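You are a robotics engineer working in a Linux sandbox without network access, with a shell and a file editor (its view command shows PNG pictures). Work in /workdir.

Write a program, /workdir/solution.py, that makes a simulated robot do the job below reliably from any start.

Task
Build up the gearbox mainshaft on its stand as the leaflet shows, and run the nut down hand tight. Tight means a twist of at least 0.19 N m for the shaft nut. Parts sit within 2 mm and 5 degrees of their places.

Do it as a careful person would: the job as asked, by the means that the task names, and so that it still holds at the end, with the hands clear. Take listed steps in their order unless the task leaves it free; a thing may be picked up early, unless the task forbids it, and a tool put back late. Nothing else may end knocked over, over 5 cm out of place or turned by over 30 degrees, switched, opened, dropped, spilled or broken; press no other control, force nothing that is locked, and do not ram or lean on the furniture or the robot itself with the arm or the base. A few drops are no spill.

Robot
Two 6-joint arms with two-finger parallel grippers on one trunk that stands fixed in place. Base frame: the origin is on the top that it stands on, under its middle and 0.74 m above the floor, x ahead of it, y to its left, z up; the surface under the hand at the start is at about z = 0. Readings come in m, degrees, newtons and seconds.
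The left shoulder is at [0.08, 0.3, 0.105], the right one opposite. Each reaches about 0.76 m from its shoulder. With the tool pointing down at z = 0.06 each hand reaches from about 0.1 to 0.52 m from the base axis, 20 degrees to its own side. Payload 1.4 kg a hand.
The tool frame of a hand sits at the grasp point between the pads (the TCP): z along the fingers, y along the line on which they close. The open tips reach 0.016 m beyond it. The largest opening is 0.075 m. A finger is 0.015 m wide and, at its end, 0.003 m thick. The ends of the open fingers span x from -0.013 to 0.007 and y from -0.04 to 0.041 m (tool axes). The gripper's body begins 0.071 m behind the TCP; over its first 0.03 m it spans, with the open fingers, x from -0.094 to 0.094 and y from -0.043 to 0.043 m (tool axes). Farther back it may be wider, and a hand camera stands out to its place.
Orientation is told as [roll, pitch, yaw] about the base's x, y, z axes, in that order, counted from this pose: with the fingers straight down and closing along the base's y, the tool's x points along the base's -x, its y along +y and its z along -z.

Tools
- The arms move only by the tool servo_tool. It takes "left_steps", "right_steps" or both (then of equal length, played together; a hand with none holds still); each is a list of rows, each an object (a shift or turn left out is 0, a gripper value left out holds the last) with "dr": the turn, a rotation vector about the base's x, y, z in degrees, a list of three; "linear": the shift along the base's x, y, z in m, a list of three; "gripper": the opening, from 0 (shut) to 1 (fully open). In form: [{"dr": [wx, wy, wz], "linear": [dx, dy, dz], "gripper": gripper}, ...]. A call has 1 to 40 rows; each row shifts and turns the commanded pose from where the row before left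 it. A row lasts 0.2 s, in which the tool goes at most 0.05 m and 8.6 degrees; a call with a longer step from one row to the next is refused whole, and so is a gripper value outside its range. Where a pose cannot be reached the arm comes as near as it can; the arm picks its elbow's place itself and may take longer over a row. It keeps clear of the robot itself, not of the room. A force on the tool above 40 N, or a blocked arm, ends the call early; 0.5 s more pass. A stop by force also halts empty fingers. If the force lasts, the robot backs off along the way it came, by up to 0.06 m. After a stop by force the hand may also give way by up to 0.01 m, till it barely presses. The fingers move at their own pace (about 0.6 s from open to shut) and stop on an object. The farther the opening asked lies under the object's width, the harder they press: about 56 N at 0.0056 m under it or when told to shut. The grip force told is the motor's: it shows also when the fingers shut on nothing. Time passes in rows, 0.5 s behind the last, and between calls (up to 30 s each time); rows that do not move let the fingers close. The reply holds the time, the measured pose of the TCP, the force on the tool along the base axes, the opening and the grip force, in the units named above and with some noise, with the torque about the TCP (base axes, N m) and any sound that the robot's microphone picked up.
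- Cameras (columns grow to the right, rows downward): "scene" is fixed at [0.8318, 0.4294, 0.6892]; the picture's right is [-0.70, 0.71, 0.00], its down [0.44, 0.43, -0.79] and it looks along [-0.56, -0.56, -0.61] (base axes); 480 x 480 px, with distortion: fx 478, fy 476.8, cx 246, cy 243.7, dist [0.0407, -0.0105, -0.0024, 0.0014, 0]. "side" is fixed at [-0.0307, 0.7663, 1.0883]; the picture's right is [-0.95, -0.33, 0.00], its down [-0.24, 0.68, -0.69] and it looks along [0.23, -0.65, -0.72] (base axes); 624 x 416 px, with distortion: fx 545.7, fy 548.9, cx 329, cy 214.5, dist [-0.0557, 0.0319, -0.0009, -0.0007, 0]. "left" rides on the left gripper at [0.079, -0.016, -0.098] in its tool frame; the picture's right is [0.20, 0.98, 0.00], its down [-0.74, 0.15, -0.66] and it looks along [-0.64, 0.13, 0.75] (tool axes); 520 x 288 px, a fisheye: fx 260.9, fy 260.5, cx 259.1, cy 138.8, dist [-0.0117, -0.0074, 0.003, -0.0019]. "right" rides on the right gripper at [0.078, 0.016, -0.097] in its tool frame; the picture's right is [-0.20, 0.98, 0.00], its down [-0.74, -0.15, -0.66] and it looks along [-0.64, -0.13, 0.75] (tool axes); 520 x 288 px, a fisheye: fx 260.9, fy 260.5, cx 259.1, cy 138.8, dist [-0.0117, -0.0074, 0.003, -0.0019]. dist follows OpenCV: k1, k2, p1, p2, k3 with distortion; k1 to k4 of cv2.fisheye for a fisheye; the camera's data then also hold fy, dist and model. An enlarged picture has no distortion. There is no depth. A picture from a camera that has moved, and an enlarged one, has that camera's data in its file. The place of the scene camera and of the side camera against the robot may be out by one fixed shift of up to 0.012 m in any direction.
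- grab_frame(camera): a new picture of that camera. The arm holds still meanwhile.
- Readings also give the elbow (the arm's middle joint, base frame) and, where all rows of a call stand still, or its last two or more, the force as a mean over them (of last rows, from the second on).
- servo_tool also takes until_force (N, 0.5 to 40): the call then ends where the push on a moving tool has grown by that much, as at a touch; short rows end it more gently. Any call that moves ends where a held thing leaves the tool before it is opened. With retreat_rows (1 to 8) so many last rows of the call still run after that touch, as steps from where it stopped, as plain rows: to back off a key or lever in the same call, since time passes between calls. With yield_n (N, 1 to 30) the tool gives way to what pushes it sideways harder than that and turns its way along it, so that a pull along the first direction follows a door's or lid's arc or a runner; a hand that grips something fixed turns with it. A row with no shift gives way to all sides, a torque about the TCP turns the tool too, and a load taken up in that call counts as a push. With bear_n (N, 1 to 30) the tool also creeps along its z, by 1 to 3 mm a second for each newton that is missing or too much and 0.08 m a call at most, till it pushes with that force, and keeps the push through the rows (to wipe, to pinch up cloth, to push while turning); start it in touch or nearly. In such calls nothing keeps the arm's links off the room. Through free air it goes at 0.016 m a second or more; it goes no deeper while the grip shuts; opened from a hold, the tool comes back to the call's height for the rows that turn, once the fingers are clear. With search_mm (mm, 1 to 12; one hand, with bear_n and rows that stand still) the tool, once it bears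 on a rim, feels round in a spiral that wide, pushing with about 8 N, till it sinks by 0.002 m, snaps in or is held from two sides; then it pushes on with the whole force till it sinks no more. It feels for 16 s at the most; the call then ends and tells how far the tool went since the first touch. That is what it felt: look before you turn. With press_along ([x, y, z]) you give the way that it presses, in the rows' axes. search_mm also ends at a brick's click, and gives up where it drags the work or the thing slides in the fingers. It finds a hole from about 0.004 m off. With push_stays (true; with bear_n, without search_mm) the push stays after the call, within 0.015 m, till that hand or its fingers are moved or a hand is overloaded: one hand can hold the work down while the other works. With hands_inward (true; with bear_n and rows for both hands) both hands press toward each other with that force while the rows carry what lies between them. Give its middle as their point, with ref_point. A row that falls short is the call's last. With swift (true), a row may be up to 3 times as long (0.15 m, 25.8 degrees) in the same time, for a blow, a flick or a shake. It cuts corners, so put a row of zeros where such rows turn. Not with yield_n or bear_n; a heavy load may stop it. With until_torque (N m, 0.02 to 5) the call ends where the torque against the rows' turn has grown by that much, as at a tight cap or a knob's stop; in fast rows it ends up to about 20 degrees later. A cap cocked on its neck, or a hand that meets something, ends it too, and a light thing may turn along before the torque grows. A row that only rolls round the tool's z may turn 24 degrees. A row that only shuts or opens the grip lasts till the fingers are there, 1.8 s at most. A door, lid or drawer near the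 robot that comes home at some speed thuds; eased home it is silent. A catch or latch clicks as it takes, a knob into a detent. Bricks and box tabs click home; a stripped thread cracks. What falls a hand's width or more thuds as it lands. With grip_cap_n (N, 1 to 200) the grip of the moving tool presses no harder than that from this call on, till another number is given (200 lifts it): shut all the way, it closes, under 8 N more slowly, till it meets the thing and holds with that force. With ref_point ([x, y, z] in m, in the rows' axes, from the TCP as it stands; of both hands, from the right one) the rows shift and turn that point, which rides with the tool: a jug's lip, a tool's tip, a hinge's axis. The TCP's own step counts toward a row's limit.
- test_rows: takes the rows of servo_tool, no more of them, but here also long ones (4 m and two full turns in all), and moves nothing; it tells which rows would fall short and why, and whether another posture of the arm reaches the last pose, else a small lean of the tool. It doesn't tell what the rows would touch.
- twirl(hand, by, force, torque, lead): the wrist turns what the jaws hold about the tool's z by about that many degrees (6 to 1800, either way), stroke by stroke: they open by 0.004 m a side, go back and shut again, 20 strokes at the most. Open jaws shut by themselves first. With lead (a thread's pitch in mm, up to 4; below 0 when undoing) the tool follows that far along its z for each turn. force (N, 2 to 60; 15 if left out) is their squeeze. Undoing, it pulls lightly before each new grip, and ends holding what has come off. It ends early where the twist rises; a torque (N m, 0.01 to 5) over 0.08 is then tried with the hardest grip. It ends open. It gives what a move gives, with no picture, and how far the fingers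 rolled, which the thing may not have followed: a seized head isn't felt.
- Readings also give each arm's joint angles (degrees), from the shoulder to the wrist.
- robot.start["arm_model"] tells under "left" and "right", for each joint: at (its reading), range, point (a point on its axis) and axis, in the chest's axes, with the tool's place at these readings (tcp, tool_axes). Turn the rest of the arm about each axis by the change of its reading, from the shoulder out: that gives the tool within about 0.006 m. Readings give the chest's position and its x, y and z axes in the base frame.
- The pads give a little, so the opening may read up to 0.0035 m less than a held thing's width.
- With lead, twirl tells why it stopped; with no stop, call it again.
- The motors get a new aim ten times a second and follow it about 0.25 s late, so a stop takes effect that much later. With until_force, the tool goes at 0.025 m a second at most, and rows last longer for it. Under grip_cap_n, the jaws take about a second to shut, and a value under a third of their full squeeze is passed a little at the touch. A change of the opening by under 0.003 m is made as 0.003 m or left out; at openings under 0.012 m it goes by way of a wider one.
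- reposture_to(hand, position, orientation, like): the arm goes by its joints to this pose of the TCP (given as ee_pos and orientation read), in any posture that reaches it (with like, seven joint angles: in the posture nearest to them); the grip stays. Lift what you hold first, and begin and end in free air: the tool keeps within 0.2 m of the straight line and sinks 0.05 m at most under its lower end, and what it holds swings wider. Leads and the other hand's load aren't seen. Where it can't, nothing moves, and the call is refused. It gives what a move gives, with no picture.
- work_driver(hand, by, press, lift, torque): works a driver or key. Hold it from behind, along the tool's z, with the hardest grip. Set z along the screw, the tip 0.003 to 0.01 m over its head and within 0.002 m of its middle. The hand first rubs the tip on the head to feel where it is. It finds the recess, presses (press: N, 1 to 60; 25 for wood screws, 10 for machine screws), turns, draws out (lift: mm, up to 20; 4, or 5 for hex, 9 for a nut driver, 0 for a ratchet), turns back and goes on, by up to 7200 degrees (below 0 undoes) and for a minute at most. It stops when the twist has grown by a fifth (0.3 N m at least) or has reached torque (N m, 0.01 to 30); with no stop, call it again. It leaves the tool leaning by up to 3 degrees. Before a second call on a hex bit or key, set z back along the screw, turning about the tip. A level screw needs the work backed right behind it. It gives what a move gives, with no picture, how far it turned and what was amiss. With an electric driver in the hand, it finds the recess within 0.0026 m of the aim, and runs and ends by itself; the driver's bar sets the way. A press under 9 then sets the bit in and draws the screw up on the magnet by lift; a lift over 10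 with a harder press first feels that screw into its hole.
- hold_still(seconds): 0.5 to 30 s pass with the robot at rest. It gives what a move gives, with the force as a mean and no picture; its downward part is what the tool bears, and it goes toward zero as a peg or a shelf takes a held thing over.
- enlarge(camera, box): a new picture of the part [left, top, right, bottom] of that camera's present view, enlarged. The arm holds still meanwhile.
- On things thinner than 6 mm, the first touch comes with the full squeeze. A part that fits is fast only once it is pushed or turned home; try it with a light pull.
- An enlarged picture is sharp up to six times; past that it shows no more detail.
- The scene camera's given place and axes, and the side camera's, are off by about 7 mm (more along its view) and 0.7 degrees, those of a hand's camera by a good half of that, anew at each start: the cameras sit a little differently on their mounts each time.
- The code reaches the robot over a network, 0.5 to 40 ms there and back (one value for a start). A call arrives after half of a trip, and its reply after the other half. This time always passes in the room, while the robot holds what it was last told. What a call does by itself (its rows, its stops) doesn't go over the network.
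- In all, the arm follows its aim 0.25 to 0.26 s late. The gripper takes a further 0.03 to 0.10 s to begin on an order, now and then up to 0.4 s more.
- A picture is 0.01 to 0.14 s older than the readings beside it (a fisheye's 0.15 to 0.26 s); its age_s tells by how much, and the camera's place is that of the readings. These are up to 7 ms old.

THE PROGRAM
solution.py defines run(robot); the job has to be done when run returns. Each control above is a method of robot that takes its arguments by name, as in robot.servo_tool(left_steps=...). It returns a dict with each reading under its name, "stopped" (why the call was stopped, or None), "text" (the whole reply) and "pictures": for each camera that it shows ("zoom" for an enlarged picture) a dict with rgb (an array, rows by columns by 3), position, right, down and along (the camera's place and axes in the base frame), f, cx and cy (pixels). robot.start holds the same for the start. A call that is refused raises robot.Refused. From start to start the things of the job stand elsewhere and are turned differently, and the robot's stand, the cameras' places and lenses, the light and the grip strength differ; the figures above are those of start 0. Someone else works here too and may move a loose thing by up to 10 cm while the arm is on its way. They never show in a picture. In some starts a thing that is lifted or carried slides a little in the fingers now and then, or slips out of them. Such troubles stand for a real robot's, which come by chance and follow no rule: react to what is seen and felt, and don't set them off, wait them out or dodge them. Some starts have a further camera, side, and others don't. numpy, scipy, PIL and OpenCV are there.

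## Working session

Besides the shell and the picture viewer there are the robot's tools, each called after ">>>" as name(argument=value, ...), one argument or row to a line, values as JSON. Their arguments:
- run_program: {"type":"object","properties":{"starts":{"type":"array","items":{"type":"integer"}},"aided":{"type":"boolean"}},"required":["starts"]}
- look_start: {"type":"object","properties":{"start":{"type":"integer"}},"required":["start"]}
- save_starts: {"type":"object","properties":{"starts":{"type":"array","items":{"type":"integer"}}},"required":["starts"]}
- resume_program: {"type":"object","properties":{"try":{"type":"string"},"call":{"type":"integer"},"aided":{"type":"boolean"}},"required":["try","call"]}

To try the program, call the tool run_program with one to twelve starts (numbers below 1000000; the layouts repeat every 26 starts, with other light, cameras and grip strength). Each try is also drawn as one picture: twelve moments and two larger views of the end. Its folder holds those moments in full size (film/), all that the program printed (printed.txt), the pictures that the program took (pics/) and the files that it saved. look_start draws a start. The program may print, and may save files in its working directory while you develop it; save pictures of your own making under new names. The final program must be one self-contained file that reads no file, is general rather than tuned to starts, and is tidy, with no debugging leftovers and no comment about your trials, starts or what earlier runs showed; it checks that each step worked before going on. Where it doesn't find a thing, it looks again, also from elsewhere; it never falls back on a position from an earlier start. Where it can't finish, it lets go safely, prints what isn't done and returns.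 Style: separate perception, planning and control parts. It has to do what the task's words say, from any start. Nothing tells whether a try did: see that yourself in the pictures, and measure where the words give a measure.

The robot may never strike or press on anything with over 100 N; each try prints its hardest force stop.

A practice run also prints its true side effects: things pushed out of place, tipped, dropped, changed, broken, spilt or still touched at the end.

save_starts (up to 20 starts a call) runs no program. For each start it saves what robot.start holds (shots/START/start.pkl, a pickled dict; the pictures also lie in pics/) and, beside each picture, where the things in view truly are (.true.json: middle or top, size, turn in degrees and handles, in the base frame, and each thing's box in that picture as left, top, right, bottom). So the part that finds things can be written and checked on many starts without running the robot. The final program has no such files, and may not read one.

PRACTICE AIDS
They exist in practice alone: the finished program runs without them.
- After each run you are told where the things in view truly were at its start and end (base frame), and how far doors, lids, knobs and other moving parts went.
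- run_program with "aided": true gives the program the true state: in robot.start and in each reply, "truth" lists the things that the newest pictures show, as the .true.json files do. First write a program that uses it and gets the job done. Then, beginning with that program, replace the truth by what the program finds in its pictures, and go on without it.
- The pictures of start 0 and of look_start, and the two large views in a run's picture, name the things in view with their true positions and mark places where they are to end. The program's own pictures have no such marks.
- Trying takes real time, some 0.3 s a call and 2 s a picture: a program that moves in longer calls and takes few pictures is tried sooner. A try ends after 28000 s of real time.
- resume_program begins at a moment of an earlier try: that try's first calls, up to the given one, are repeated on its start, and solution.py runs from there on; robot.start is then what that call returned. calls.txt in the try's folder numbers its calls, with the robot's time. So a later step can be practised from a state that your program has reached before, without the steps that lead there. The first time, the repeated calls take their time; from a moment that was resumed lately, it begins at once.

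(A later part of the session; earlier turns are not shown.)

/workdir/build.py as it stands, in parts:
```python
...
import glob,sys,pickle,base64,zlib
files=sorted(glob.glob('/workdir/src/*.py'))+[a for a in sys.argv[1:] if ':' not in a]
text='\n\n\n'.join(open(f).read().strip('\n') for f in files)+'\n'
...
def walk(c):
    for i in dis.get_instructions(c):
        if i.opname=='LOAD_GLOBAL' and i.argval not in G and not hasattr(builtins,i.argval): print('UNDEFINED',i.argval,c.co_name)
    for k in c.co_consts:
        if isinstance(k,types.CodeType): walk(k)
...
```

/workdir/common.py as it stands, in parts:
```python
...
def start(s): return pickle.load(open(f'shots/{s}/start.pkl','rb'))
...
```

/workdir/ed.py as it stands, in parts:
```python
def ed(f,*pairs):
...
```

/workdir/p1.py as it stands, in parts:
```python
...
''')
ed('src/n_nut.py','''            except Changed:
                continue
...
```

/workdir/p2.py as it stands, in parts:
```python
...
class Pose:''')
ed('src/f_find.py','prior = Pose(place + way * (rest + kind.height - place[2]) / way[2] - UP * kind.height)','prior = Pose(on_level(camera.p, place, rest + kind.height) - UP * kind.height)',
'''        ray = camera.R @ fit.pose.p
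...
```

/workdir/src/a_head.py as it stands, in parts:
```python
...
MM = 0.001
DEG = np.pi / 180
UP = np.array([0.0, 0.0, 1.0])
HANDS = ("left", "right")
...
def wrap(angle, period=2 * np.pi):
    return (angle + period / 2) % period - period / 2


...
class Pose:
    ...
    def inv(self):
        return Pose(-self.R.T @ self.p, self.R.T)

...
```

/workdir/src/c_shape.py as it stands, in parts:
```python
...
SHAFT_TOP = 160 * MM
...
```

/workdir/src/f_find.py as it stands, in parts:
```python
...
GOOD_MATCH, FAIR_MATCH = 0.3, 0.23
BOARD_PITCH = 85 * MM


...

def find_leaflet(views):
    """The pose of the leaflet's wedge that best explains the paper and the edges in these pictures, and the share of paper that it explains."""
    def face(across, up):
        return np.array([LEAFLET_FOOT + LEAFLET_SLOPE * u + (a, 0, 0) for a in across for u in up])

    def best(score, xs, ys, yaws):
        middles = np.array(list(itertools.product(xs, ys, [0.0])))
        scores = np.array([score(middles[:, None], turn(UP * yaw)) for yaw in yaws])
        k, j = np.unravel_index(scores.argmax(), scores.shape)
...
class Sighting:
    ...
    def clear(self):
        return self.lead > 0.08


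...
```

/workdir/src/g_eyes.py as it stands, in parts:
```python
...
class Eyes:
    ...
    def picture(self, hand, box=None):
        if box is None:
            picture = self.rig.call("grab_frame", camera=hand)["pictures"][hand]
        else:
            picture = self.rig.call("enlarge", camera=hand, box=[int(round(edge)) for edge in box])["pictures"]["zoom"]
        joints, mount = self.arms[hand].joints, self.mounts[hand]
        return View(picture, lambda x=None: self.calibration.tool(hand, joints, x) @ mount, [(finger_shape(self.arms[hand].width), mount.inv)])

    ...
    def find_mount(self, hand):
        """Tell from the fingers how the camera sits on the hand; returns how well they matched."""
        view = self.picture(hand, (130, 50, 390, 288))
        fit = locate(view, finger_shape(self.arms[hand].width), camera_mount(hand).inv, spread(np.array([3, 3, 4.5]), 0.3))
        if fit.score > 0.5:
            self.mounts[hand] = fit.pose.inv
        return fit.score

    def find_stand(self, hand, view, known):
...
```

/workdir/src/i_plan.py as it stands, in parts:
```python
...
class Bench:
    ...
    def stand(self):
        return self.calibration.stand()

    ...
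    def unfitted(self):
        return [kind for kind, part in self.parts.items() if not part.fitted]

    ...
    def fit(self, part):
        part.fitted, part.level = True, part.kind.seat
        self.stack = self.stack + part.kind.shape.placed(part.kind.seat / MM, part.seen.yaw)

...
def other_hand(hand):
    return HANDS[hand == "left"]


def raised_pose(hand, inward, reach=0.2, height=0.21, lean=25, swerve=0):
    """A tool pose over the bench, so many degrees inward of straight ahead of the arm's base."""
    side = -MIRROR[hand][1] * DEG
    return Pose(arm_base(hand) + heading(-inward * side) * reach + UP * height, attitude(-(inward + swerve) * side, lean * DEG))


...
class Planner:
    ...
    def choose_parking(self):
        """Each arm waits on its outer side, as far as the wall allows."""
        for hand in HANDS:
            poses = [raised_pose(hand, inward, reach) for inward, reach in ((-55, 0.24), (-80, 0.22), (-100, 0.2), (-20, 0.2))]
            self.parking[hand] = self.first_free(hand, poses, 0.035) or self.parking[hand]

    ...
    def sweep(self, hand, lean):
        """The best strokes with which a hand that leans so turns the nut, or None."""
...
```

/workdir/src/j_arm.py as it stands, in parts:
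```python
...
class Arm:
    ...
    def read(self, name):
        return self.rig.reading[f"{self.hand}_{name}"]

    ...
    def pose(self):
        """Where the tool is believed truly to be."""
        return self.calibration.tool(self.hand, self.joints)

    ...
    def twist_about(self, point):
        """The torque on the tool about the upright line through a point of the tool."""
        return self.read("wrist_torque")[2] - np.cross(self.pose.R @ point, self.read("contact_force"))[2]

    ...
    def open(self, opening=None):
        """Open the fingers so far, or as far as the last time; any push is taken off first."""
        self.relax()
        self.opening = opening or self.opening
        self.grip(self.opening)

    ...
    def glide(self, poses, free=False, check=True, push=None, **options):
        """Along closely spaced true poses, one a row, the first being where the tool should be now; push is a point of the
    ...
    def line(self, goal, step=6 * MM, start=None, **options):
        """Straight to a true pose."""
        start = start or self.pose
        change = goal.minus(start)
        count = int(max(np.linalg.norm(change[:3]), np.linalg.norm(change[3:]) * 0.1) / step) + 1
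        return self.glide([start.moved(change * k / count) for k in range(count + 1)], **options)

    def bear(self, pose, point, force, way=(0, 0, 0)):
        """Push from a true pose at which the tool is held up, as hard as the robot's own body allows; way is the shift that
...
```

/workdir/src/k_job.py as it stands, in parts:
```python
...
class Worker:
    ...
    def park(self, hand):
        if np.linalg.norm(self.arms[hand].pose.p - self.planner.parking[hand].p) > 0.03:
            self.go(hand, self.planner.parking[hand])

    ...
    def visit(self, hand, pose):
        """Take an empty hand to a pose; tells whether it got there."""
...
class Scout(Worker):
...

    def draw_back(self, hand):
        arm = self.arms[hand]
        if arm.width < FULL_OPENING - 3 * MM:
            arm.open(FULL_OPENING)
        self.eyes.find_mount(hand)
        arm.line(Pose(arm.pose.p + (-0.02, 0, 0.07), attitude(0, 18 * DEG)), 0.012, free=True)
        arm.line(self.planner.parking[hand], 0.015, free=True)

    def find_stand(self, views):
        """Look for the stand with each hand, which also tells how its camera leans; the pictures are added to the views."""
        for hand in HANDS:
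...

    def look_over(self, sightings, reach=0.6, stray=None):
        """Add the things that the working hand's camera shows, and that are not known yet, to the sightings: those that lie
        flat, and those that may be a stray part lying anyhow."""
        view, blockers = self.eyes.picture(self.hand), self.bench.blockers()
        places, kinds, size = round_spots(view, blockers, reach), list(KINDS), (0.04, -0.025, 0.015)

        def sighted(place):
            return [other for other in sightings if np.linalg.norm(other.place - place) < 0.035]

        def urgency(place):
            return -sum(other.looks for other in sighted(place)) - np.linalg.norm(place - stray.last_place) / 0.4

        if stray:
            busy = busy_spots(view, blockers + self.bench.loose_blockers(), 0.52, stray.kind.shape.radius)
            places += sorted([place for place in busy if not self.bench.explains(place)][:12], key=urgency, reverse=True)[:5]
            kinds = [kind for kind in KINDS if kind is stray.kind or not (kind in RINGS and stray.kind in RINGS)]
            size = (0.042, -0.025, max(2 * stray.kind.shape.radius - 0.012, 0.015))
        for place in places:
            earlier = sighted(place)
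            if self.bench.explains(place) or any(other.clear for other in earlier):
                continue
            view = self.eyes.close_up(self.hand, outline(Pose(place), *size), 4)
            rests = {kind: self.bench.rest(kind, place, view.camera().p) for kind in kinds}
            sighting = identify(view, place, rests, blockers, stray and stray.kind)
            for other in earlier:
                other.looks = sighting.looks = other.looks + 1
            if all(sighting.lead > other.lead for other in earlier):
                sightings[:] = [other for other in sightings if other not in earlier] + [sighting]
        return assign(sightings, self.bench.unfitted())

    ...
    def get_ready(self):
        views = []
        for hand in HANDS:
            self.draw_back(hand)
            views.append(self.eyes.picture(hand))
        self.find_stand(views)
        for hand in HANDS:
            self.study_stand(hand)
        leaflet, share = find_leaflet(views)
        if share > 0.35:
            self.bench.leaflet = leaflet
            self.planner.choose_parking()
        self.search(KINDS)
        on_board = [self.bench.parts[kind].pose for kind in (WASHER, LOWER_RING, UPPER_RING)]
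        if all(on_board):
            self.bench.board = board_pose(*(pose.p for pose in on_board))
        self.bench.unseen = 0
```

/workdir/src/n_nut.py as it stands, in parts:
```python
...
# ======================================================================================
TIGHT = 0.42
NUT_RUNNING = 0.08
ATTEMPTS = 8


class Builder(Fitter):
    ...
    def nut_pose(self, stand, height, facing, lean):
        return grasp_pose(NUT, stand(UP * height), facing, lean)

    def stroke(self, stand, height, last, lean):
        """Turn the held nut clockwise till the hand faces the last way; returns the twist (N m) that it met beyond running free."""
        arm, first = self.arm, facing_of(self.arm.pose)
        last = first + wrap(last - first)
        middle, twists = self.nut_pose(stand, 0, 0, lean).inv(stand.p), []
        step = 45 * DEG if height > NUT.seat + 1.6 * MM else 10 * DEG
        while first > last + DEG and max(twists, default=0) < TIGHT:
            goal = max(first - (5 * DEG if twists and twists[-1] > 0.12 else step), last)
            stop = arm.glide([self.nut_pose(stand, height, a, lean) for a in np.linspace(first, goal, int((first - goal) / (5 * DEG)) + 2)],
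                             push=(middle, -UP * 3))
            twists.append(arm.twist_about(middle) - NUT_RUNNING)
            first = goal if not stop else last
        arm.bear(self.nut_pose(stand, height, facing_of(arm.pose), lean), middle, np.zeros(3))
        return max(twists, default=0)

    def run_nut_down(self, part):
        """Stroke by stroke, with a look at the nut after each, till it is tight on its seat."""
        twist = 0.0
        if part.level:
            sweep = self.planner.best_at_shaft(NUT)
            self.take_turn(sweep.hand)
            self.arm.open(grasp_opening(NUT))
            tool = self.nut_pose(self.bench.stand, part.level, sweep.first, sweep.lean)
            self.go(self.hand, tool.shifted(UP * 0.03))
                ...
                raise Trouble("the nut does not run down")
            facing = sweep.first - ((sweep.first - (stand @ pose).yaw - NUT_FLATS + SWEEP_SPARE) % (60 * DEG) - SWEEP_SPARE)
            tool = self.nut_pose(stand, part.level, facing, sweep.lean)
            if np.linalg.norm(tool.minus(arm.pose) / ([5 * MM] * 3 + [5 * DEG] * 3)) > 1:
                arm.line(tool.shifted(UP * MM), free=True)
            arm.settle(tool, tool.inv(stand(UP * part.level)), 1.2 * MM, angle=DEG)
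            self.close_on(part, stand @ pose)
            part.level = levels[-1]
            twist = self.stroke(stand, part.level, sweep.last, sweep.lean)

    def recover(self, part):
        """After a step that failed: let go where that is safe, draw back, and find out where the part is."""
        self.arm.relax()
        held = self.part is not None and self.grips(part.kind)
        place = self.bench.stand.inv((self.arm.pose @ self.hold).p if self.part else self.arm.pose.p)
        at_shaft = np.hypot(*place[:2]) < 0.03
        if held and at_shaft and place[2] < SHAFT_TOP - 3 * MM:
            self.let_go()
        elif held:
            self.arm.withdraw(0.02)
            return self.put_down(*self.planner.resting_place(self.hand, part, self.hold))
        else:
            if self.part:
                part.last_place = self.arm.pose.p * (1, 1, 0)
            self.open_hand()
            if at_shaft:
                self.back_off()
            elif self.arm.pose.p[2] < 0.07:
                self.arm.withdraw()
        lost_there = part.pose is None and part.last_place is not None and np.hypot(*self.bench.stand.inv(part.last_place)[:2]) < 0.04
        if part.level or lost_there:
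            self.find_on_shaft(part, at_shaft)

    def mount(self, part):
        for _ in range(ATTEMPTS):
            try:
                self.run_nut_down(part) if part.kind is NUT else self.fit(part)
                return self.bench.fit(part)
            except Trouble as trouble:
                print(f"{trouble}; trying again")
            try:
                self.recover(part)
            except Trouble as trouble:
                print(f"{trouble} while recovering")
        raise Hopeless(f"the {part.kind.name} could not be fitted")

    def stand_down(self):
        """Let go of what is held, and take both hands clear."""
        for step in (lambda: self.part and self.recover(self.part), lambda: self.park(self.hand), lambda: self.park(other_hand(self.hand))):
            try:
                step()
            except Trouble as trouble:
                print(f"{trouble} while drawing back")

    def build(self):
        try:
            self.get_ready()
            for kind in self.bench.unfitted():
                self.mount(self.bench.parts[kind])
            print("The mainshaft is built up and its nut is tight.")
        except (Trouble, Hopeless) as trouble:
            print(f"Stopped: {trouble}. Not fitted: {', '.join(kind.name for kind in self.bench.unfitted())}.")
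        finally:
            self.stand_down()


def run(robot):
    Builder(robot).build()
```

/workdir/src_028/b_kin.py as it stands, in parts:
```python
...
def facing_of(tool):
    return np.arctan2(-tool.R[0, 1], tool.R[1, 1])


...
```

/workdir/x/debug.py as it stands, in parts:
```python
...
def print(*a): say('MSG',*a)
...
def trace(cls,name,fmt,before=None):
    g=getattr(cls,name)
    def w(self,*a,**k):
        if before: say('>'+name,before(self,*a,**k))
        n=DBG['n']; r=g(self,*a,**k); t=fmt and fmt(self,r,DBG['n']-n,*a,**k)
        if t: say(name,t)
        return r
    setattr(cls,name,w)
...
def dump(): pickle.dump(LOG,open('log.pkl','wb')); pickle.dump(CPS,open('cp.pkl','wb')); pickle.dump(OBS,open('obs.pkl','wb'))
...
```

```bash
cd /workdir && python3 - <<'E'
import glob,re,numpy as np
free=[];last=[]
for f in sorted(glob.glob('runs/0[23]*/trace.txt')):
    t=open(f).read()
    tw=[float(x) for x in re.findall(r'stroke h [\d.]+ twist ([-\d.]+)',t)]
    if len(tw)>20 and 'nut is tight' in t:
        free+=tw[1:-2]; last.append((tw[-1],tw[-2],f[5:-10]))
free=np.array(free)
print(len(free),np.percentile(free,[0,1,50,99,99.9,100]))
print(sorted(x[0] for x in last))
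print([x for x in last if x[1]>0.12])
E
cat x/debug.py | head -150
```

```text
1134 [-0.02    -0.01     0.03     0.07     0.09867  0.11   ]
[0.42, 0.43, 0.47, 0.59, 0.67, 0.68, 0.69, 0.71, 0.71, 0.71, 0.74, 0.75, 0.75, 0.76, 0.79, 0.79, 0.8, 0.83, 0.85, 0.85, 0.85, 0.86, 0.87, 0.88, 0.92, 0.94, 0.94, 0.94, 0.95, 0.96, 0.97, 0.98, 1.0, 1.0, 1.01, 1.02, 1.02, 1.3, 1.35]
[(0.97, 0.17, '024_start3'), (1.35, 0.42, '027_start54'), (1.3, 0.4, '033_start217')]
import pickle,time,sys,builtins
np.set_printoptions(precision=1,suppress=True,linewidth=200)
DBG=dict(n=0,f=None,save=True)
QUIET=open('trace.txt','w')
LOUD={'STOP','MSG'}
def say(*a):
    t='%5.0fs #%d'%(DBG['f'].rig.reading['t'] if DBG['f'] else 0,DBG['n']); builtins.print(t,*a,file=QUIET,flush=True)
    if a[0] in LOUD or str(a[0])[:3]=='!!!': builtins.print(t,*a)
def print(*a): say('MSG',*a)
_call=Rig.call
def call(self,control,**kw):
    DBG['n']+=1; r=_call(self,control,**kw)
    if control=='servo_tool' and (r['stopped'] or 'out of reach' in r['text']): say('STOP',r['stopped'],r['text'][:200].split('t:')[0].replace('\n',' '))
    if control=='test_rows' and 'fall short' in r['text']: say('SHORT',r['text'][:200].replace('\n',' '))
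    if control=='servo_tool' and ('sound' in r['text'] or 'heard' in r['text']): say('SOUND',[l for l in r['text'].split('\n') if 'sound' in l or 'heard' in l])
    return r
Rig.call=call
_locate=locate
def locate(view,shape,prior,cov,blockers=(),spin_known=True):
    f=_locate(view,shape,prior,cov,blockers,spin_known)
    if DBG['save'] and sys._getframe(1).f_code.co_name not in ('<genexpr>','near','<dictcomp>','<listcomp>','identify','tumbled'):
        draw(view,shape,f,blockers)
    DBG['fit']=f; return f
def draw(view,shape,f,blockers):
        if not hasattr(view,'dbg'): view.dbg=np.ascontiguousarray((255*(view.rgb[...,::-1]/255.)**.75).astype(np.uint8)); view.k=0; view.n=DBG['n']
        for u in visible_edges(view,shape,f.pose,blockers)[1]: cv2.circle(view.dbg,tuple(np.round(u*16).astype(int)),12,[(0,0,255),(0,255,0),(255,0,255)][view.k%3],-1,cv2.LINE_AA,4)
        view.k+=1; view.txt=getattr(view,'txt','%d'%view.n)+' %.2f'%f.score; im=view.dbg[::-1,::-1].copy(); cv2.putText(im,view.txt,(3,30),0,.6,(0,255,255),2)
        cv2.imwrite('o%04d.jpg'%view.n,im,[1,88])
def trace(cls,name,fmt,before=None):
    g=getattr(cls,name)
    def w(self,*a,**k):
        if before: say('>'+name,before(self,*a,**k))
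        n=DBG['n']; r=g(self,*a,**k); t=fmt and fmt(self,r,DBG['n']-n,*a,**k)
        if t: say(name,t)
        return r
    setattr(cls,name,w)
def P6(d): return '%s mm %s deg'%(d[:3]/MM,d[3:]/DEG)
def PH(h): return '%s lean %.1f roll %.1f yaw %.1f'%(h.p/MM,np.arctan2(-h.axis[0],-h.axis[2])/DEG,np.arcsin(h.axis[1])/DEG,(h@Pose(R=FINGERS_DOWN)).yaw/DEG)
def PG(g): return g and '%s '%g.hand+' '.join('%s=%.1f'%(k,v/(1 if k=='cost' else MM if k in('opening','depth') else DEG)) for k,v in vars(g).items() if k!='hand' and v is not None)
def PF(a): return 'F%s T%s w%.1f'%(np.array(a.read('contact_force')),np.round(a.read('wrist_torque'),2).tolist(),a.width/MM)
LOG=[]; CPS={}
_servo=Arm.servo
def servo(self,rows,**o):
    r=_servo(self,rows,**o)
    LOG.append(dict(n=DBG['n'],hand=self.hand,q=inverse(self.hand,self.read_pose),w=np.r_[self.read('contact_force'),self.read('wrist_torque')],width=self.width,rows=len(rows),stop=r,
      part=DBG['f'].part.kind.name if DBG['f'].part else None,sag=self.sag.copy(),play=self.play.copy(),aim=self.aim,by=sys._getframe(2).f_code.co_name,p=self.pose.p,R=self.pose.R,t=self.rig.reading['t']))
    return r
Arm.servo=servo
_run=Arm.run
def run_(self,*a,**k):
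    r=_run(self,*a,**k); LOG[-1]['aim']=self.aim; LOG[-1]['by']=sys._getframe(1).f_code.co_name; return r
Arm.run=run_
def _enc(o):
    if isinstance(o,Pose): return ('Pose',o.p,o.R)
    if isinstance(o,Kind): return ('Kind',KINDS.index(o))
    if isinstance(o,Part): return ('Part',KINDS.index(o.kind))
    if isinstance(o,Grasp): return ('Grasp',vars(o))
    if isinstance(o,dict): return {_enc(k):_enc(v) for k,v in o.items()}
    if isinstance(o,list): return [_enc(v) for v in o]
    return o
def _dec(o,F):
    if isinstance(o,tuple) and len(o) and isinstance(o[0],str): return Pose(*o[1:]) if o[0]=='Pose' else KINDS[o[1]] if o[0]=='Kind' else Grasp(**o[1]) if o[0]=='Grasp' else F.bench.parts[KINDS[o[1]]]
    if isinstance(o,dict): return {_dec(k,F):_dec(v,F) for k,v in o.items()}
    if isinstance(o,list): return [_dec(v,F) for v in o]
    return o
_SKIP=('rig','calibration','arms','eyes','bench','planner','parts','stack','lenses')
def _objs(F): return [F,F.calibration,F.eyes,F.bench,F.planner,*F.arms.values(),*F.bench.parts.values()]
def checkpoint(tag):
    F=DBG['f']
    CPS[DBG['n']]=pickle.dumps(dict(tag=tag,n=DBG['n'],objs=[_enc({k:v for k,v in vars(o).items() if k not in _SKIP}) for o in _objs(F)]))
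def begin(robot):
    F=Builder(robot); DBG['f']=F
    if CP:
        import base64,zlib
        st=pickle.loads(zlib.decompress(base64.b64decode(CP))); DBG['n']=st['n']+2
        for o,d in zip(_objs(F),st['objs']): vars(o).update(_dec(d,F))
        for p in F.bench.parts.values():
            if p.fitted: p.seen=getattr(p,'seen',None) or Pose(UP*p.kind.seat); F.bench.fit(p)
        F.get_ready=lambda:None
    return F
def mark(*names):
    for name in names:
        def w(self,*a,_g=getattr(Builder,name),_n=name,**k): checkpoint(_n+' '+(a[0].kind.name if a and isinstance(a[0],Part) else '')); return _g(self,*a,**k)
        setattr(Builder,name,w)
def dump(): pickle.dump(LOG,open('log.pkl','wb')); pickle.dump(CPS,open('cp.pkl','wb')); pickle.dump(OBS,open('obs.pkl','wb'))
_pos=Eyes.part_on_shaft
def pos(self,view,kind,stand,stack):
    r=_pos(self,view,kind,stand,stack); st=view.camera().inv@stand; draw(view,kind.shape,Fit(st@r[0],0,r[1],0),view.blockers+[(stack,st)]); return r
Eyes.part_on_shaft=pos
_held=Eyes.held_part
def held(self,view,hand,kind,hold,blockers=()):
    r=_held(self,view,hand,kind,hold,blockers); c=view.camera().inv
    draw(view,kind.shape,Fit(self.mounts[hand].inv@r[0],0,r[1],0),view.blockers+[(o,c@p) for o,p in blockers])
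    say('held','%.2f'%r[1],PH(r[0]),'change',(r[0].p-hold.p)/MM,'%.1f deg'%(np.linalg.norm(swing(r[0].axis,hold.axis))/DEG),'w%.1f'%(self.arms[hand].width/MM)); return r
Eyes.held_part=held
_st=Eyes.stand
def st_(self,view,stack,blockers=()):
    b=self.calibration.stand(); c=view.camera(); r=_st(self,view,stack,blockers)
    d=(c@view.camera().inv@r[0]@Pose(UP*.12)).minus(b@Pose(UP*.12))
    say('stand','%.2f n=%d'%(r[1],DBG['fit'].count),'surprise',P6(d)); return r
Eyes.stand=st_
trace(Arm,'bear',lambda s,r,n,pose,point,force,*a,**k:'%.0fN %s %s'%(np.linalg.norm(force),P6((s.pose@Pose(point)).minus(pose@Pose(point))),PF(s)))
trace(Arm,'settle',lambda s,r,n,pose,point=(0,0,0),*a,**k:'%s n=%d %s'%(r,n,P6((s.pose@Pose(point)).minus(pose@Pose(point)))))
trace(Arm,'relax',lambda s,r,n:n and 'n=%d %s'%(n,PF(s)))
trace(Arm,'withdraw',lambda s,r,n,*a:'n=%d'%n)
trace(Arm,'grip',lambda s,r,n,o,**k:'%.1f %s'%(o/MM,PF(s)))
trace(Eyes,'find_stand',lambda s,r,n,h,*a:'%s %s n=%d %s'%(h,r,n,s.calibration.stand().p/MM))
trace(Eyes,'loose_part',lambda s,r,n,v,k,p,d,*a:'%s %.2f %s off %s tilt %.1f'%(k.name,r[1],r[0].p/MM,(r[0].p-p.p)/MM,np.arccos(min(1,r[0].axis[2]))/DEG))
trace(Eyes,'askew_part',lambda s,r,n,v,k,p,d:'%s %.2f %s off %s axis %s low %.1f'%(k.name,r[1],k.middle(r[0])/MM,(k.middle(r[0])-k.middle(p))/MM,r[0].axis*100,k.shape.span(r[0])[0]/MM))
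trace(Carrier,'put_down',None,lambda s,p,f:'%s facing %.0f lean %.0f -> %.0f'%(p/MM,f/DEG,s.lean/DEG,release_lean(s.part.kind,s.lean)/DEG))
trace(Worker,'visit',lambda s,r,n,h,p:'%s %s %s'%(h,r,p.p/MM))
trace(Scout,'note',lambda s,r,n,f:r and ' '.join('%s%s tilt %.0f %.2f%s'%(k.name,f[k].poses[k].p/MM,tilt_of(f[k].poses[k])/DEG,f[k].matches[k],'' if f[k].clear else '?') for k in r))
trace(Planner,'fetching',lambda s,r,n,p:'%s %s %s'%(p.pose.p/MM,PG(r[0]),r[1:] if r[1] is not None else ''))
trace(Fitter,'press',lambda s,r,n,st,f:'%.0fN at %.1f seat %.1f'%(f,s.height(st)/MM,s.part.kind.seat/MM))
trace(Fitter,'lower',lambda s,r,n,st,h:'to %.1f short %.1f off %s %s'%(h/MM,(s.height(st)-h)/MM,st.inv((s.arm.pose@s.hold).p)[:2]/MM,PF(s.arm)))
trace(Fitter,'sight',lambda s,r,n,l:'%s tilt %s turn %.1f'%(r.inv((s.arm.pose@s.hold).p)/MM,(r.inv@s.arm.pose@s.hold).axis[:2]/DEG,s.mating_turn(r)/DEG))
trace(Fitter,'wriggle',lambda s,r,n,st:'n=%d h %.1f'%(n,s.height(st)/MM),lambda s,st:'h %.1f'%(s.height(st)/MM))
trace(Fitter,'come_over_shaft',None,lambda s,f:'%s facing %.0f swerve %.0f'%(s.hand,f/DEG,(f-bearing(s.hand,s.bench.stand.p))/DEG))
trace(Fitter,'see_fitted',lambda s,r,n,k:'%s %.2f dz %.1f xy %s tilt %.1f yaw %.1f'%(k.name,r[2],(r[1].p[2]-k.seat)/MM,r[1].p[:2]/MM,np.arccos(min(1,r[1].axis[2]))/DEG,r[1].yaw/DEG))
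trace(Builder,'stroke',lambda s,r,n,st,h,last,lean:'h %.1f twist %.2f facing %.0f of %.0f'%(h/MM,r,facing_of(s.arm.pose)/DEG,last/DEG))
trace(Builder,'mount',None,lambda s,p:'=========== '+p.kind.name)
trace(Builder,'recover',None,lambda s,p:p.kind.name)
trace(Scout,'get_ready',lambda s,r,n:'stand %s yaw %.0f votes %.2f leaflet %s'%(s.bench.stand.p/MM,s.bench.stand.yaw/DEG,s.bench.spline_votes,s.bench.leaflet and s.bench.leaflet.p/MM))
OBS={}
_pic=Eyes.picture
def pic(self,hand,box=None):
    v=_pic(self,hand,box); F=DBG['f']; a=self.arms[hand]; v.num=DBG['n']
    OBS[v.num]=dict(hand=hand,zoom=box is not None,joints=a.joints,width=a.width,mount=_enc(self.mounts[hand]),x=self.calibration.x.copy(),P=self.calibration.P.copy(),
        fitted=sum(p.fitted for p in F.bench.parts.values()),part=_enc(F.part),hold=_enc(F.hold),w=np.r_[a.read('contact_force'),a.read('wrist_torque')],sense=a.sense.copy(),calls=[],learn=[])
    return v
Eyes.picture=pic
def _arg(o):
    if isinstance(o,Shape): return next((('Shape',i) for i,k in enumerate(KINDS) if k.shape is o),('Stack',))
    if isinstance(o,(list,tuple)): return [_arg(v) for v in o]
    return _enc(o)
for _name in ('stand','held_part','loose_part','part_on_shaft'):
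    def w(self,view,*a,_g=getattr(Eyes,_name),_n=_name):
        r=_g(self,view,*a); OBS[view.num]['calls'].append((_n,_arg(a),_arg(r))); return r
    setattr(Eyes,_name,w)
_learn=Eyes.learn
def learn(self,view,fit,place,doubt):
    OBS[view.num]['learn'].append(dict(pose=_enc(fit.pose),info=fit.information,score=fit.score,count=fit.count,stand=not doubt.any(),place=_enc(place(None)))); return _learn(self,view,fit,place,doubt)
Eyes.learn=learn
mark('mount','thread_on','recover')
def run(robot):
    F=begin(robot)
    try: F.build()
    finally: dump(); builtins.print('cpu %.0f'%time.process_time())
```

```bash
cd /workdir && cp -r src src_033 && python3 - <<'E'
from ed import ed
ed('src/n_nut.py',
'''TIGHT = 0.42
NUT_RUNNING = 0.08
''','''NUT_RUNNING = 0.08
NUT_BITES = 0.12
TIGHT = 0.45
''',
('    def stroke(self, stand, height, last, lean):','    def run_nut_down'),
'''    def stroke(self, stand, height, last, lean, twist=0.0):
        """Turn the held nut clockwise till it is tight or the hand faces the last way, in small steps while it bites.
        twist is what the stroke before met; returns the greatest twist (N m) that this one met beyond running free."""
        arm, first, greatest = self.arm, facing_of(self.arm.pose), 0.0
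        last = first + wrap(last - first)
        middle = self.nut_pose(stand, 0, 0, lean).inv(stand.p)
        step = 45 * DEG if height > NUT.seat + 1.6 * MM else 10 * DEG
        while first > last + DEG and greatest < TIGHT:
            goal = max(first - (5 * DEG if twist > NUT_BITES else step), last)
            facings = np.linspace(first, goal, int((first - goal) / (5 * DEG)) + 2)
            stop = arm.glide([self.nut_pose(stand, height, a, lean) for a in facings], push=(middle, -UP * 3))
            twist = arm.twist_about(middle) - NUT_RUNNING
            first, greatest = last if stop else goal, max(greatest, twist)
        arm.bear(self.nut_pose(stand, height, facing_of(arm.pose), lean), middle, np.zeros(3))
        return greatest

    def run_nut_down''')
E
sed -n 1,40p src/n_nut.py; cat ed.py
```

```text
# ======================================================================================
# Control: the nut, and the whole job
# ======================================================================================
NUT_RUNNING = 0.08
NUT_BITES = 0.12
TIGHT = 0.45
ATTEMPTS = 8


class Builder(Fitter):
    """Fits the parts in their order, runs the nut down, and recovers from what goes wrong."""

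    def nut_pose(self, stand, height, facing, lean):
        return grasp_pose(NUT, stand(UP * height), facing, lean)

    def stroke(self, stand, height, last, lean, twist=0.0):
        """Turn the held nut clockwise till it is tight or the hand faces the last way, in small steps while it bites.
        twist is what the stroke before met; returns the greatest twist (N m) that this one met beyond running free."""
        arm, first, greatest = self.arm, facing_of(self.arm.pose), 0.0
        last = first + wrap(last - first)
        middle = self.nut_pose(stand, 0, 0, lean).inv(stand.p)
        step = 45 * DEG if height > NUT.seat + 1.6 * MM else 10 * DEG
        while first > last + DEG and greatest < TIGHT:
            goal = max(first - (5 * DEG if twist > NUT_BITES else step), last)
            facings = np.linspace(first, goal, int((first - goal) / (5 * DEG)) + 2)
            stop = arm.glide([self.nut_pose(stand, height, a, lean) for a in facings], push=(middle, -UP * 3))
            twist = arm.twist_about(middle) - NUT_RUNNING
            first, greatest = last if stop else goal, max(greatest, twist)
        arm.bear(self.nut_pose(stand, height, facing_of(arm.pose), lean), middle, np.zeros(3))
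        return greatest

    def run_nut_down    def run_nut_down(self, part):
        """Stroke by stroke, with a look at the nut after each, till it is tight on its seat."""
        twist = 0.0
        if part.level:
            sweep = self.planner.best_at_shaft(NUT)
            self.take_turn(sweep.hand)
            self.arm.open(grasp_opening(NUT))
            tool = self.nut_pose(self.bench.stand, part.level, sweep.first, sweep.lean)
            self.go(self.hand, tool.shifted(UP * 0.03))
def ed(f,*pairs):
    f='/workdir/'+f; s=open(f).read()
    for a,b in zip(pairs[::2],pairs[1::2]):
        if isinstance(a,tuple):
            i=s.index(a[0]); j=s.index(a[1],i) if a[1] else len(s); s=s[:i]+b+s[j:]
        else:
            assert s.count(a)==1,(s.count(a),a); s=s.replace(a,b)
    open(f,'w').write(s)
```

```bash
cd /workdir && python3 - <<'E'
from ed import ed
ed('src/n_nut.py',
'    def run_nut_down    def run_nut_down','    def run_nut_down',
'twist = self.stroke(stand, part.level, sweep.last, sweep.lean)','twist = self.stroke(stand, part.level, sweep.last, sweep.lean, twist)',
'if held and at_shaft and place[2] < SHAFT_TOP - 3 * MM:','if held and at_shaft and (part.level or place[2] < SHAFT_TOP - 3 * MM):',
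'''                self.run_nut_down(part) if part.kind is NUT else self.fit(part)
                return self.bench.fit(part)
''','''                if part.kind is NUT:
                    self.run_nut_down(part)
                else:
                    self.fit(part)
                return self.bench.fit(part)
''',
('    def stand_down(self):','def run(robot)'),
'''    def stand_down(self):
        """Let go of what is held where that is safe, and take both hands clear."""
        try:
            if self.part:
                self.recover(self.part)
        except Trouble as trouble:
            print(f"{trouble} while letting go")
        for hand in (self.hand, other_hand(self.hand)):
            try:
                self.park(hand)
            except Trouble as trouble:
                print(f"{trouble} while drawing back")

    def build(self):
        """The whole job; whatever stops it, what is left undone is told and the hands are taken clear."""
        try:
            self.get_ready()
            for kind in self.bench.unfitted():
                self.mount(self.bench.parts[kind])
            print("The mainshaft is built up and its nut is tight.")
        except Exception as trouble:
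            print(f"Stopped: {trouble}. Not fitted: {', '.join(kind.name for kind in self.bench.unfitted())}.")
        self.stand_down()


''')
ed('x/debug.py',"lambda s,r,n,st,h,last,lean:'h","lambda s,r,n,st,h,last,lean,*a:'h")
E
tail -75 src/n_nut.py | head -50; grep -n "find_mount" src/*.py; for s in 208 209 210 211 212 213 214 215 216 217 218 219; do grep get_ready runs/033_start$s/trace.txt | cut -c1-150; done; grep -h get_ready runs/02*/trace.txt runs/03*/trace.txt | grep -c "leaflet None"; grep -h get_ready runs/02*/trace.txt runs/03*/trace.txt | wc -l
```

```text
            facing = sweep.first - ((sweep.first - (stand @ pose).yaw - NUT_FLATS + SWEEP_SPARE) % (60 * DEG) - SWEEP_SPARE)
            tool = self.nut_pose(stand, part.level, facing, sweep.lean)
            if np.linalg.norm(tool.minus(arm.pose) / ([5 * MM] * 3 + [5 * DEG] * 3)) > 1:
                arm.line(tool.shifted(UP * MM), free=True)
            arm.settle(tool, tool.inv(stand(UP * part.level)), 1.2 * MM, angle=DEG)
            self.close_on(part, stand @ pose)
            part.level = levels[-1]
            twist = self.stroke(stand, part.level, sweep.last, sweep.lean, twist)

    def recover(self, part):
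        """After a step that failed: let go where that is safe, draw back, and find out where the part is."""
        self.arm.relax()
        held = self.part is not None and self.grips(part.kind)
        place = self.bench.stand.inv((self.arm.pose @ self.hold).p if self.part else self.arm.pose.p)
        at_shaft = np.hypot(*place[:2]) < 0.03
        if held and at_shaft and (part.level or place[2] < SHAFT_TOP - 3 * MM):
            self.let_go()
        elif held:
            self.arm.withdraw(0.02)
            return self.put_down(*self.planner.resting_place(self.hand, part, self.hold))
        else:
            if self.part:
                part.last_place = self.arm.pose.p * (1, 1, 0)
            self.open_hand()
            if at_shaft:
                self.back_off()
            elif self.arm.pose.p[2] < 0.07:
                self.arm.withdraw()
        lost_there = part.pose is None and part.last_place is not None and np.hypot(*self.bench.stand.inv(part.last_place)[:2]) < 0.04
        if part.level or lost_there:
            self.find_on_shaft(part, at_shaft)

    def mount(self, part):
        for _ in range(ATTEMPTS):
            try:
                if part.kind is NUT:
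                    self.run_nut_down(part)
                else:
                    self.fit(part)
                return self.bench.fit(part)
            except Trouble as trouble:
                print(f"{trouble}; trying again")
            try:
                self.recover(part)
            except Trouble as trouble:
                print(f"{trouble} while recovering")
        raise Hopeless(f"the {part.kind.name} could not be fitted")

    def stand_down(self):
        """Let go of what is held where that is safe, and take both hands clear."""
src/g_eyes.py:44:    def find_mount(self, hand):
src/k_job.py:50:        self.eyes.find_mount(hand)
  113s #85 get_ready stand [ 301.7 -201.3    0. ] yaw 0 votes 0.94 leaflet [ 612. -204.    0.]
  168s #131 get_ready stand [303.3  -0.5   0. ] yaw 0 votes 0.88 leaflet [556.  96.   0.]
  122s #98 get_ready stand [ 299.3 -202.9    0. ] yaw 0 votes 0.89 leaflet [ 608. -148.    0.]
  100s #86 get_ready stand [ 300.6 -104.2    0. ] yaw 0 votes 1.10 leaflet [600. -76.   0.]
  106s #87 get_ready stand [ 302.2 -100.4    0. ] yaw 0 votes 1.02 leaflet [592. -24.   0.]
  149s #122 get_ready stand [ 299.6 -201.1    0. ] yaw 0 votes 1.02 leaflet [ 612. -192.    0.]
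  106s #88 get_ready stand [ 303.3 -100.4    0. ] yaw 0 votes 0.95 leaflet [608. -32.   0.]
  107s #89 get_ready stand [303.1 -99.8   0. ] yaw 0 votes 1.02 leaflet [600. -56.   0.]
  134s #108 get_ready stand [ 302.  -104.6    0. ] yaw 0 votes 0.84 leaflet [ 624. -108.    0.]
  134s #107 get_ready stand [ 302.3 -102.     0. ] yaw 0 votes 0.72 leaflet [ 596. -200.    0.]
  107s #89 get_ready stand [300.6 -48.4   0. ] yaw 0 votes 1.22 leaflet [576. -68.   0.]
  112s #92 get_ready stand [ 301.5 -100.4    0. ] yaw 0 votes 1.11 leaflet [624. -32.   0.]
0
78
```

```bash
cd /workdir && python3 - <<'E'
from ed import ed
ed('src/g_eyes.py',
'returns how well they matched."""','tells whether they were seen well enough."""',
'''            self.mounts[hand] = fit.pose.inv
        return fit.score
''','''            self.mounts[hand] = fit.pose.inv
        return fit.score > 0.5
''')
ed('src/k_job.py',
'''    def draw_back(self, hand):
        arm = self.arms[hand]
''','''    def draw_back(self, hand):
        """Take a hand from where it starts to where it waits, and learn how its camera sits."""
        arm = self.arms[hand]
''',
'        self.eyes.find_mount(hand)\n','        found = self.eyes.find_mount(hand)\n',
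'''        arm.line(self.planner.parking[hand], 0.015, free=True)
''','''        arm.line(self.planner.parking[hand], 0.015, free=True)
        if not found:
            self.eyes.find_mount(hand)
''',
'''    def look_over(self''','''    def find_leaflet(self, views):
        """Find the leaflet in these pictures or in further ones; without it the arms keep off the back of the bench."""
        leaflet, share = leaflet_pose(views)
        for inward, hand in itertools.product((20, -20, 60), HANDS):
            if share <= LEAFLET_SHARE and self.visit(hand, raised_pose(hand, inward)):
                views.append(self.eyes.picture(hand))
                leaflet, share = leaflet_pose(views)
        if share > LEAFLET_SHARE:
            self.bench.leaflet = leaflet
            self.planner.choose_parking()

    def look_over(self''',
'''        leaflet, share = find_leaflet(views)
        if share > 0.35:
            self.bench.leaflet = leaflet
            self.planner.choose_parking()
''','''        self.find_leaflet(views)
''')
ed('src/f_find.py','def find_leaflet(views):','def leaflet_pose(views):','BOARD_PITCH = 85 * MM\n','LEAFLET_SHARE = 0.35\nBOARD_PITCH = 85 * MM\n')
E
cat > wrapl.py <<'E'
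"""wrap lines of src/*.py to 120 columns"""
import tokenize,io,glob,ast,textwrap,re,sys,keyword
W=120
def toks(text): return list(tokenize.generate_tokens(io.StringIO(text).readline))
def norm(text):
    t=ast.parse(text)
    for n in ast.walk(t):
        if isinstance(n,ast.Constant) and isinstance(n.value,str): n.value=' '.join(n.value.split())
    return ast.dump(t)
PRI={'for':0,'if':1.5,'else':1.5,'or':2,'and':2.5,'|':3,'&':3.2,'+':3.5,'-':3.5,'*':6,'/':6,'@':7,'in':7}
def fix(text,ln):
    L=text.split('\n'); line=L[ln-1]; T=toks(text); stack=[]; opts=[]; prev=None; first=None; fs=0
    ind=len(line)-len(line.lstrip())
    for k,t in enumerate(T):
        if t.type in(tokenize.NL,tokenize.INDENT,tokenize.DEDENT,tokenize.COMMENT): continue
        if t.type==tokenize.NEWLINE:
            if t.start[0]>=ln: end=prev; break
            first=None; prev=None; continue
        if first is None: first=k
        if t.type==tokenize.STRING and t.string.startswith('"""') and t.start[0]<=ln<=t.end[0]:
            i=' '*t.start[1]; paras=re.split(r'\n\s*\n',t.string)
            new='\n\n'.join(textwrap.fill(' '.join(p.split()),W,initial_indent=i,subsequent_indent=i,break_on_hyphens=False) for p in paras)
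            return '\n'.join(L[:t.start[0]-1]+[new]+L[t.end[0]:])
        if t.type==tokenize.FSTRING_END: fs-=1
        if t.start[0]==ln and prev and prev.end[0]==ln and not fs and t.type!=tokenize.FSTRING_END:
            binary=prev.type!=tokenize.OP or prev.string in ')]}'
            p=1 if prev.string==',' else PRI.get(t.string) if binary and not(keyword.iskeyword(prev.string) and prev.string not in('None','True','False')) else None
            if p is not None: opts.append((t,prev,p,list(stack),k))
        if t.type==tokenize.FSTRING_START: fs+=1
        if t.type==tokenize.OP and t.string in '([{': stack.append(t)
        if t.type==tokenize.OP and t.string in ')]}': stack.pop()
        prev=t
    S=[t for t in T[first:] if t.start<=end.start]; single=S[0].start[0]==end.end[0]
    d=0; head=None
    for j,t in enumerate(S):
        d+=t.type==tokenize.OP and t.string in '([{'; d-=t.type==tokenize.OP and t.string in ')]}'
        if j==0 and t.string in('return','if','elif','while'): head=S[1]; break
        if d==0 and t.string in('=','+=','|=','&='): head=S[j+1]
    best=None
    for t,prev,p,st,k in opts:
        a,b=line[:prev.end[1]],line[t.start[1]:]
        if st: col=st[-1].end[1]
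        elif head and single and t.start>head.start:
            h=head.start[1]; a=a[:h]+'('+a[h:]; col=h+1; b=b[:-1]+'):' if S[0].string in('if','elif','while') else b+')'
        else: continue
        if S[0].string in('if','elif','while') and col==ind+4: col+=4
        b=' '*col+b
        later=0 if single else 6*sum(1 for u in S if u.type==tokenize.OP and u.string in '([{' and u.start[0]==ln and u.start>t.start and closes(S,u)>ln)
        cost=4.5*len(st)+p+(1.5+5*(p==1) if not st else 0)+abs(len(a)-100)/30+max(0,col-ind-35)/10+20*(len(a)>W)+9*(len(b)>W)+later+3*(len(b.strip())<14)
        if best is None or cost<best[0]: best=(cost,a,b)
    if not best: return None
    return '\n'.join(L[:ln-1]+list(best[1:])+L[ln:])
def closes(S,u):
    d=0
    for t in S[S.index(u):]:
        d+=t.type==tokenize.OP and t.string in '([{'; d-=t.type==tokenize.OP and t.string in ')]}'
        if d==0: return t.start[0]
for f in sorted(glob.glob('/workdir/src/*.py')):
    text=old=open(f).read(); skip=set()
    while True:
        L=text.split('\n'); long=[k+1 for k,l in enumerate(L) if len(l)>W and l not in skip]
        if not long: break
        new=fix(text,long[0])
        if new is None or new==text or norm(new)!=norm(old): skip.add(L[long[0]-1]); print('MANUAL',f,L[long[0]-1])
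        else: text=new
    open(f,'w').write(text)
E
rm -rf /tmp/src_pre && cp -r src /tmp/src_pre && python3 wrapl.py && for f in a_head b_kin c_shape d_view e_calib f_find g_eyes; do diff /tmp/src_pre/$f.py src/$f.py | grep '^>' | cut -c3-; done
```

```text
MANUAL /workdir/src/c_shape.py KINDS = WASHER, LARGE_CAGE, LARGE_GEAR, LOWER_RING, HUB, SLEEVE, UPPER_RING, SMALL_CAGE, SMALL_GEAR, SPACER, BEARING, NUT = (
    return (tool_jacobian(hand, joints).T @ np.r_[force, np.cross(forward(hand, joints).R @ point, force)]
            / JOINT_STIFFNESS)
    finger = [(2, 2, 10, 5), (-4, 2, 9, 5), (-4, 3, -2, 10), (-12, 6, -20, 17), (-8, 11, -46, 17),
              (-38, 9, -44, 18), (-70, 9, -56, 19)]
    balls += [(6, -44, 0, -130, 42), (6, 87, 17 * side, -111, 22), (6, 55, 13 * side, -120, 13),
              (6, 25, 9 * side, -124, 13)]
        self.rings, self.walls, self.lines = (np.reshape(rings, (-1, 2)), np.reshape(walls, (-1, 4)),
                                              np.reshape(lines, (-1, 2, 3)))
        return Shape(self.profiles + other.profiles, np.vstack([self.rings, other.rings]),
                     np.vstack([self.walls, other.walls]),
                     np.vstack([self.lines, other.lines]), self.hulls + other.hulls,
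                     max(self.symmetry, other.symmetry), self.spacing)
        cells = np.zeros((int((self.height + 2 * self.BORDER) / self.CELL),
                          int((self.radius + self.BORDER) / self.CELL)), np.uint8)
            cv2.fillPoly(cells,
                         [np.round((profile * MM + (0, self.BORDER)) / self.CELL * 16).astype(np.int32)], 1, shift=4)
        return (cv2.distanceTransform(cells, cv2.DIST_L2, 3)
                - cv2.distanceTransform(1 - cells, cv2.DIST_L2, 3)) * self.CELL
                rows += [((r0 + t * (r1 - r0)) * MM, (z0 + t * (z1 - z0)) * MM, (r1 - r0) / (z1 - z0), s)
                         for s in (1, -1)]
            crowded = ((abs(tangents[:, 2]) > 0.5)
                       & (abs((unit(points[:, :2]) * unit(eye[:2] - points[:, :2])).sum(1)) < 0.45))
            hidden |= np.where(there < here, crossing,
                               0).max(1).clip(0) < np.where(there >= here, crossing, 1).min(1).clip(None, 1)
        levels = ((np.array([[-margin], [self.height + margin]]) - points[:, 2])
                  / np.where(abs(way[:, 2]) < 1e-9, 1e-9, way[:, 2]))
    walls = [(cage, 0.7, cage, 3.5), (radius - 0.05, 5, radius - 0.05, height - 5),
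             (cage, height - 3.5, cage, height - 0.7)]
    return Shape([wall], wall[:1] + wall[3:], [(22.6, 3, 22.6, 6.5)],
                 teeth(36, 24.35, 26, 0) + teeth(36, 24.35, 26, 2.5), symmetry=36)
    cone = [(20.35, width + 4), (20.1, height - 1.2), (19, height), (bore + 1.25, height),
            (bore, height - 1.25), (bore, 1.25), (bore + 1.25, 0)]
    lines = (splines(18, 25.2, 0.2, 2, 13.5) + splines(18, 23, 0.22, 2, 13.5)
             + repeated(18, (25.2, -0.2, 1.8, 25.2, 0.2, 1.8)))
    return bush(30, 24, 25.4, 0.7, groove=groove, walls=[(30, 1, 30, 8.5), (30, 15.5, 30, 23)],
                lines=lines, symmetry=18, spacing=2)
    lines = repeated(6, (corner, 0, 16, corner, 1, 16), (corner, 0, 2.5, corner, 1, 2.5),
                     (corner, 0, 3.5, corner, 0, 15))
    return Shape([[(8.85, 0), (17.5, 0), (17.5, 2.5), (14.8, 2.5), (14.8, 16), (8.85, 16)]],
                 [(17.5, 0.2), (17.5, 2.5), (8.85, 16)], (),
    body = [(0, 0), (28.25, 0), (28.25, 30.3), (27, 31.5), (11.5, 31.5), (11.5, 44), (19, 44), (19, 50),
            (12.5, 50), (12.5, 81), (11.5, 83),
    walls = [(28.25, 12, 28.25, 28), (11.5, 32, 11.5, 44), (19, 45, 19, 49), (12.45, 51, 12.45, 80),
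             (9.95, 100, 9.95, 143.5),
    return Shape([body], rings, walls, rectangle(58.9, 58.9, 10) + rectangle(60, 60, 1),
                 [cuboid((-60, 60), (-60, 60), (0, 10))], 4, 2)
        for a, b, first, last in ((heel, back, 0.05, 1), (tip, knee, 0.08, 0.92), (knee, root, 0.08, 1),
                                  (heel, toe, 0.2, 0.8)):
    """A part: its width between the pads, and the heights of its underside on the shaft (seat) and of the fingertips
    over it (tips)."""
    6, *[(10.45, 0.283, z, 10.45, 0.717, z)
         for z in (2, 13.5)], (10.45, 0.283, 13.5, 12.5, 0.316, 13.5), (10.45, 0.717, 13.5, 12.5, 0.684, 13.5)))
    """A picture with its lens; camera gives its pose for a state of the calibration, and blockers are the fingers in
    front of it."""
        small.focal, small.centre = (self.focal * small.size / self.size, (self.centre + 0.5) * small.size
                                     / self.size - 0.5)
        xx, xy, yy = np.moveaxis(cv2.remap(self.gradients(blur), pixels.astype(np.float32), None, cv2.INTER_LINEAR),
                                 -1, 0)
    exact = offsets[1:-1] + np.clip(0.5 * (after - before) / np.maximum(2 * here - before - after, 1e-9),
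                                    -0.5, 0.5) * blur / 1.6
    return (np.take_along_axis(exact, best, 1), strength ** 2 / (strength ** 2 + 4) * strength
            / (strength + 0.4 * strength[:, :1] + 1e-9) * 1.4)
    """A Kalman filter for the stand's place and for each arm's errors: its joints' offsets, a step of its base and one
    of its tool."""
        arm = np.r_[np.array([0.5, 0.6, 0.6, 3, 1.2, 3]) * DEG, np.array([15, 10, 8]) * MM,
                    np.array([0.6, 1, 0.8]) * DEG,
    return cv2.remap(view.rgb, view.project(places).astype(np.float32), None,
                     cv2.INTER_LINEAR).astype(np.float32), places, seen
    dx, dy = (cv2.Scharr(cv2.merge([(r + g + b) / 3, r - b, r + b - 2 * g]), -1, *order, scale=1 / 32)
              for order in ((1, 0), (0, 1)))
    return *((field.sum(2) * scale).astype(np.float32)
             for field in (dx * dx + dy * dy, dx * dx - dy * dy, 2 * dx * dy)), places
    """Where the picture shows edges of all directions within this radius, as a part does however it lies; likeliest
    first."""
        rings.append(sum(cv2.filter2D(f, -1, kernel, borderType=cv2.BORDER_CONSTANT)
                         for f, kernel in zip(field, kernels)))
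    scores = cv2.filter2D(blue.astype(np.float32), -1, plate / plate.sum() - around / around.sum(),
                          borderType=cv2.BORDER_CONSTANT)
    """The pose of the leaflet's wedge that best explains the paper and the edges in these pictures, and the share of
    paper that it explains."""
        return np.hstack([cv2.remap(mask, view.pixels(local(middles + points @ R.T)).astype(np.float32),
                                    None, cv2.INTER_LINEAR) * signs
    rough = best(lambda *pose: votes(*pose).sum(1), np.arange(0.36, 0.8, 0.02), np.arange(-0.5, 0.5, 0.02),
                 np.arange(-160, -19, 5) * DEG)
    normals = [unit((view.project(rough(rim + 1e-3 * along)) - view.project(rough(rim)))[:, ::-1] * (1, -1))
               for view in views]
    """Try kinds of part on the spot at this place; rests tells for each how high its underside would lie. A stray may
    lie anyhow."""
    """Try a part in all attitudes on the spot at this place; its best pose, and the match. Edge on, any straight edge
    would match."""
                  for start in coarse_places(small, shape.blunt, pose,
                                             0.018 * small.focal[0] / np.linalg.norm(way), blockers, 1)]
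        fits = [refine(small, shape.blunt, pose, pose, doubt, blockers, (4, 3, 2, 2))
                for _, pose in sorted(starts, key=lambda start: -start[0])[:16]]
        finals += [locate(view, shape, fit.pose, doubt / 4, blockers, False)
                   for fit in sorted(fits, key=merit, reverse=True)[:3]]
    matches = np.array([[sighting.matches.get(kind, 0) for sighting in sightings]
                        for kind in kinds]).reshape(len(kinds), -1)
    a, b, i, j = min(pairs,
                     key=lambda pair: max(abs(np.linalg.norm(pair[1] - pair[0]) - BOARD_PITCH * (pair[3] - pair[2])),
                                          8 * MM))
    return Pose(((a + b) / 2 - along * BOARD_PITCH * (i + j) / 2) * (1, 1, 0),
                turn(UP * np.arctan2(along[1], along[0])))
        return View(picture, lambda x=None: self.calibration.tool(hand, joints, x) @ mount,
                    [(finger_shape(self.arms[hand].width), mount.inv)])
        fit = locate(view, finger_shape(self.arms[hand].width), camera_mount(hand).inv,
                     spread(np.array([3, 3, 4.5]), 0.3))
            fit = locate(close, STAND, camera.inv @ Pose(place), turned_spread(doubt, camera.R.T),
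                         close.blockers, False)
                fit.pose = fit.pose.spun(np.round((self.calibration.stand().yaw - (camera @ fit.pose).yaw)
                                                  / (np.pi / 2)) * np.pi / 2)
        return self.calibration.update(lambda x: (view.camera(x) @ fit.pose).minus(place(x)),
                                       noise + Calibration.NOISE + doubt)
        """The pose of a part that lies flat near this pose, as seen from where the camera is believed to be, and the
        match."""
        fit = self.measure(view, kind.shape, lambda x: pose,
                           spread(np.array([doubt / MM, doubt / MM, 0.3]), 0.15), blockers)
            self.learn(view, fit, lambda x: Pose((*seen.p[:2], pose.p[2]), turn(UP * seen.yaw)),
                       spread(np.array([100, 100, 0.3]), np.array([0.2, 0.2, 30])))
        """A part's pose in the tool's axes, and the match; it is expected at hold, and sought farther off if it does
        not match there."""
            fit = max([fit] + [near(hold.moved(np.array([0, 0, 0, 0, a, 0]) * DEG), 5, 6)
                               for a in (0, -10, 10, -20, 20)], key=lambda fit: fit.score)
        return pose.shifted(-ray * np.clip(pose.p[:2] @ unit(ray[:2]), -play,
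                                           play) / np.linalg.norm(ray[:2])), fit.score
    scores = np.array([refine(view, shape, local @ pose.spun(a), local @ pose.spun(a), spread(0.15, 0.2),
                              blockers, (3,)).score for a in angles])
```

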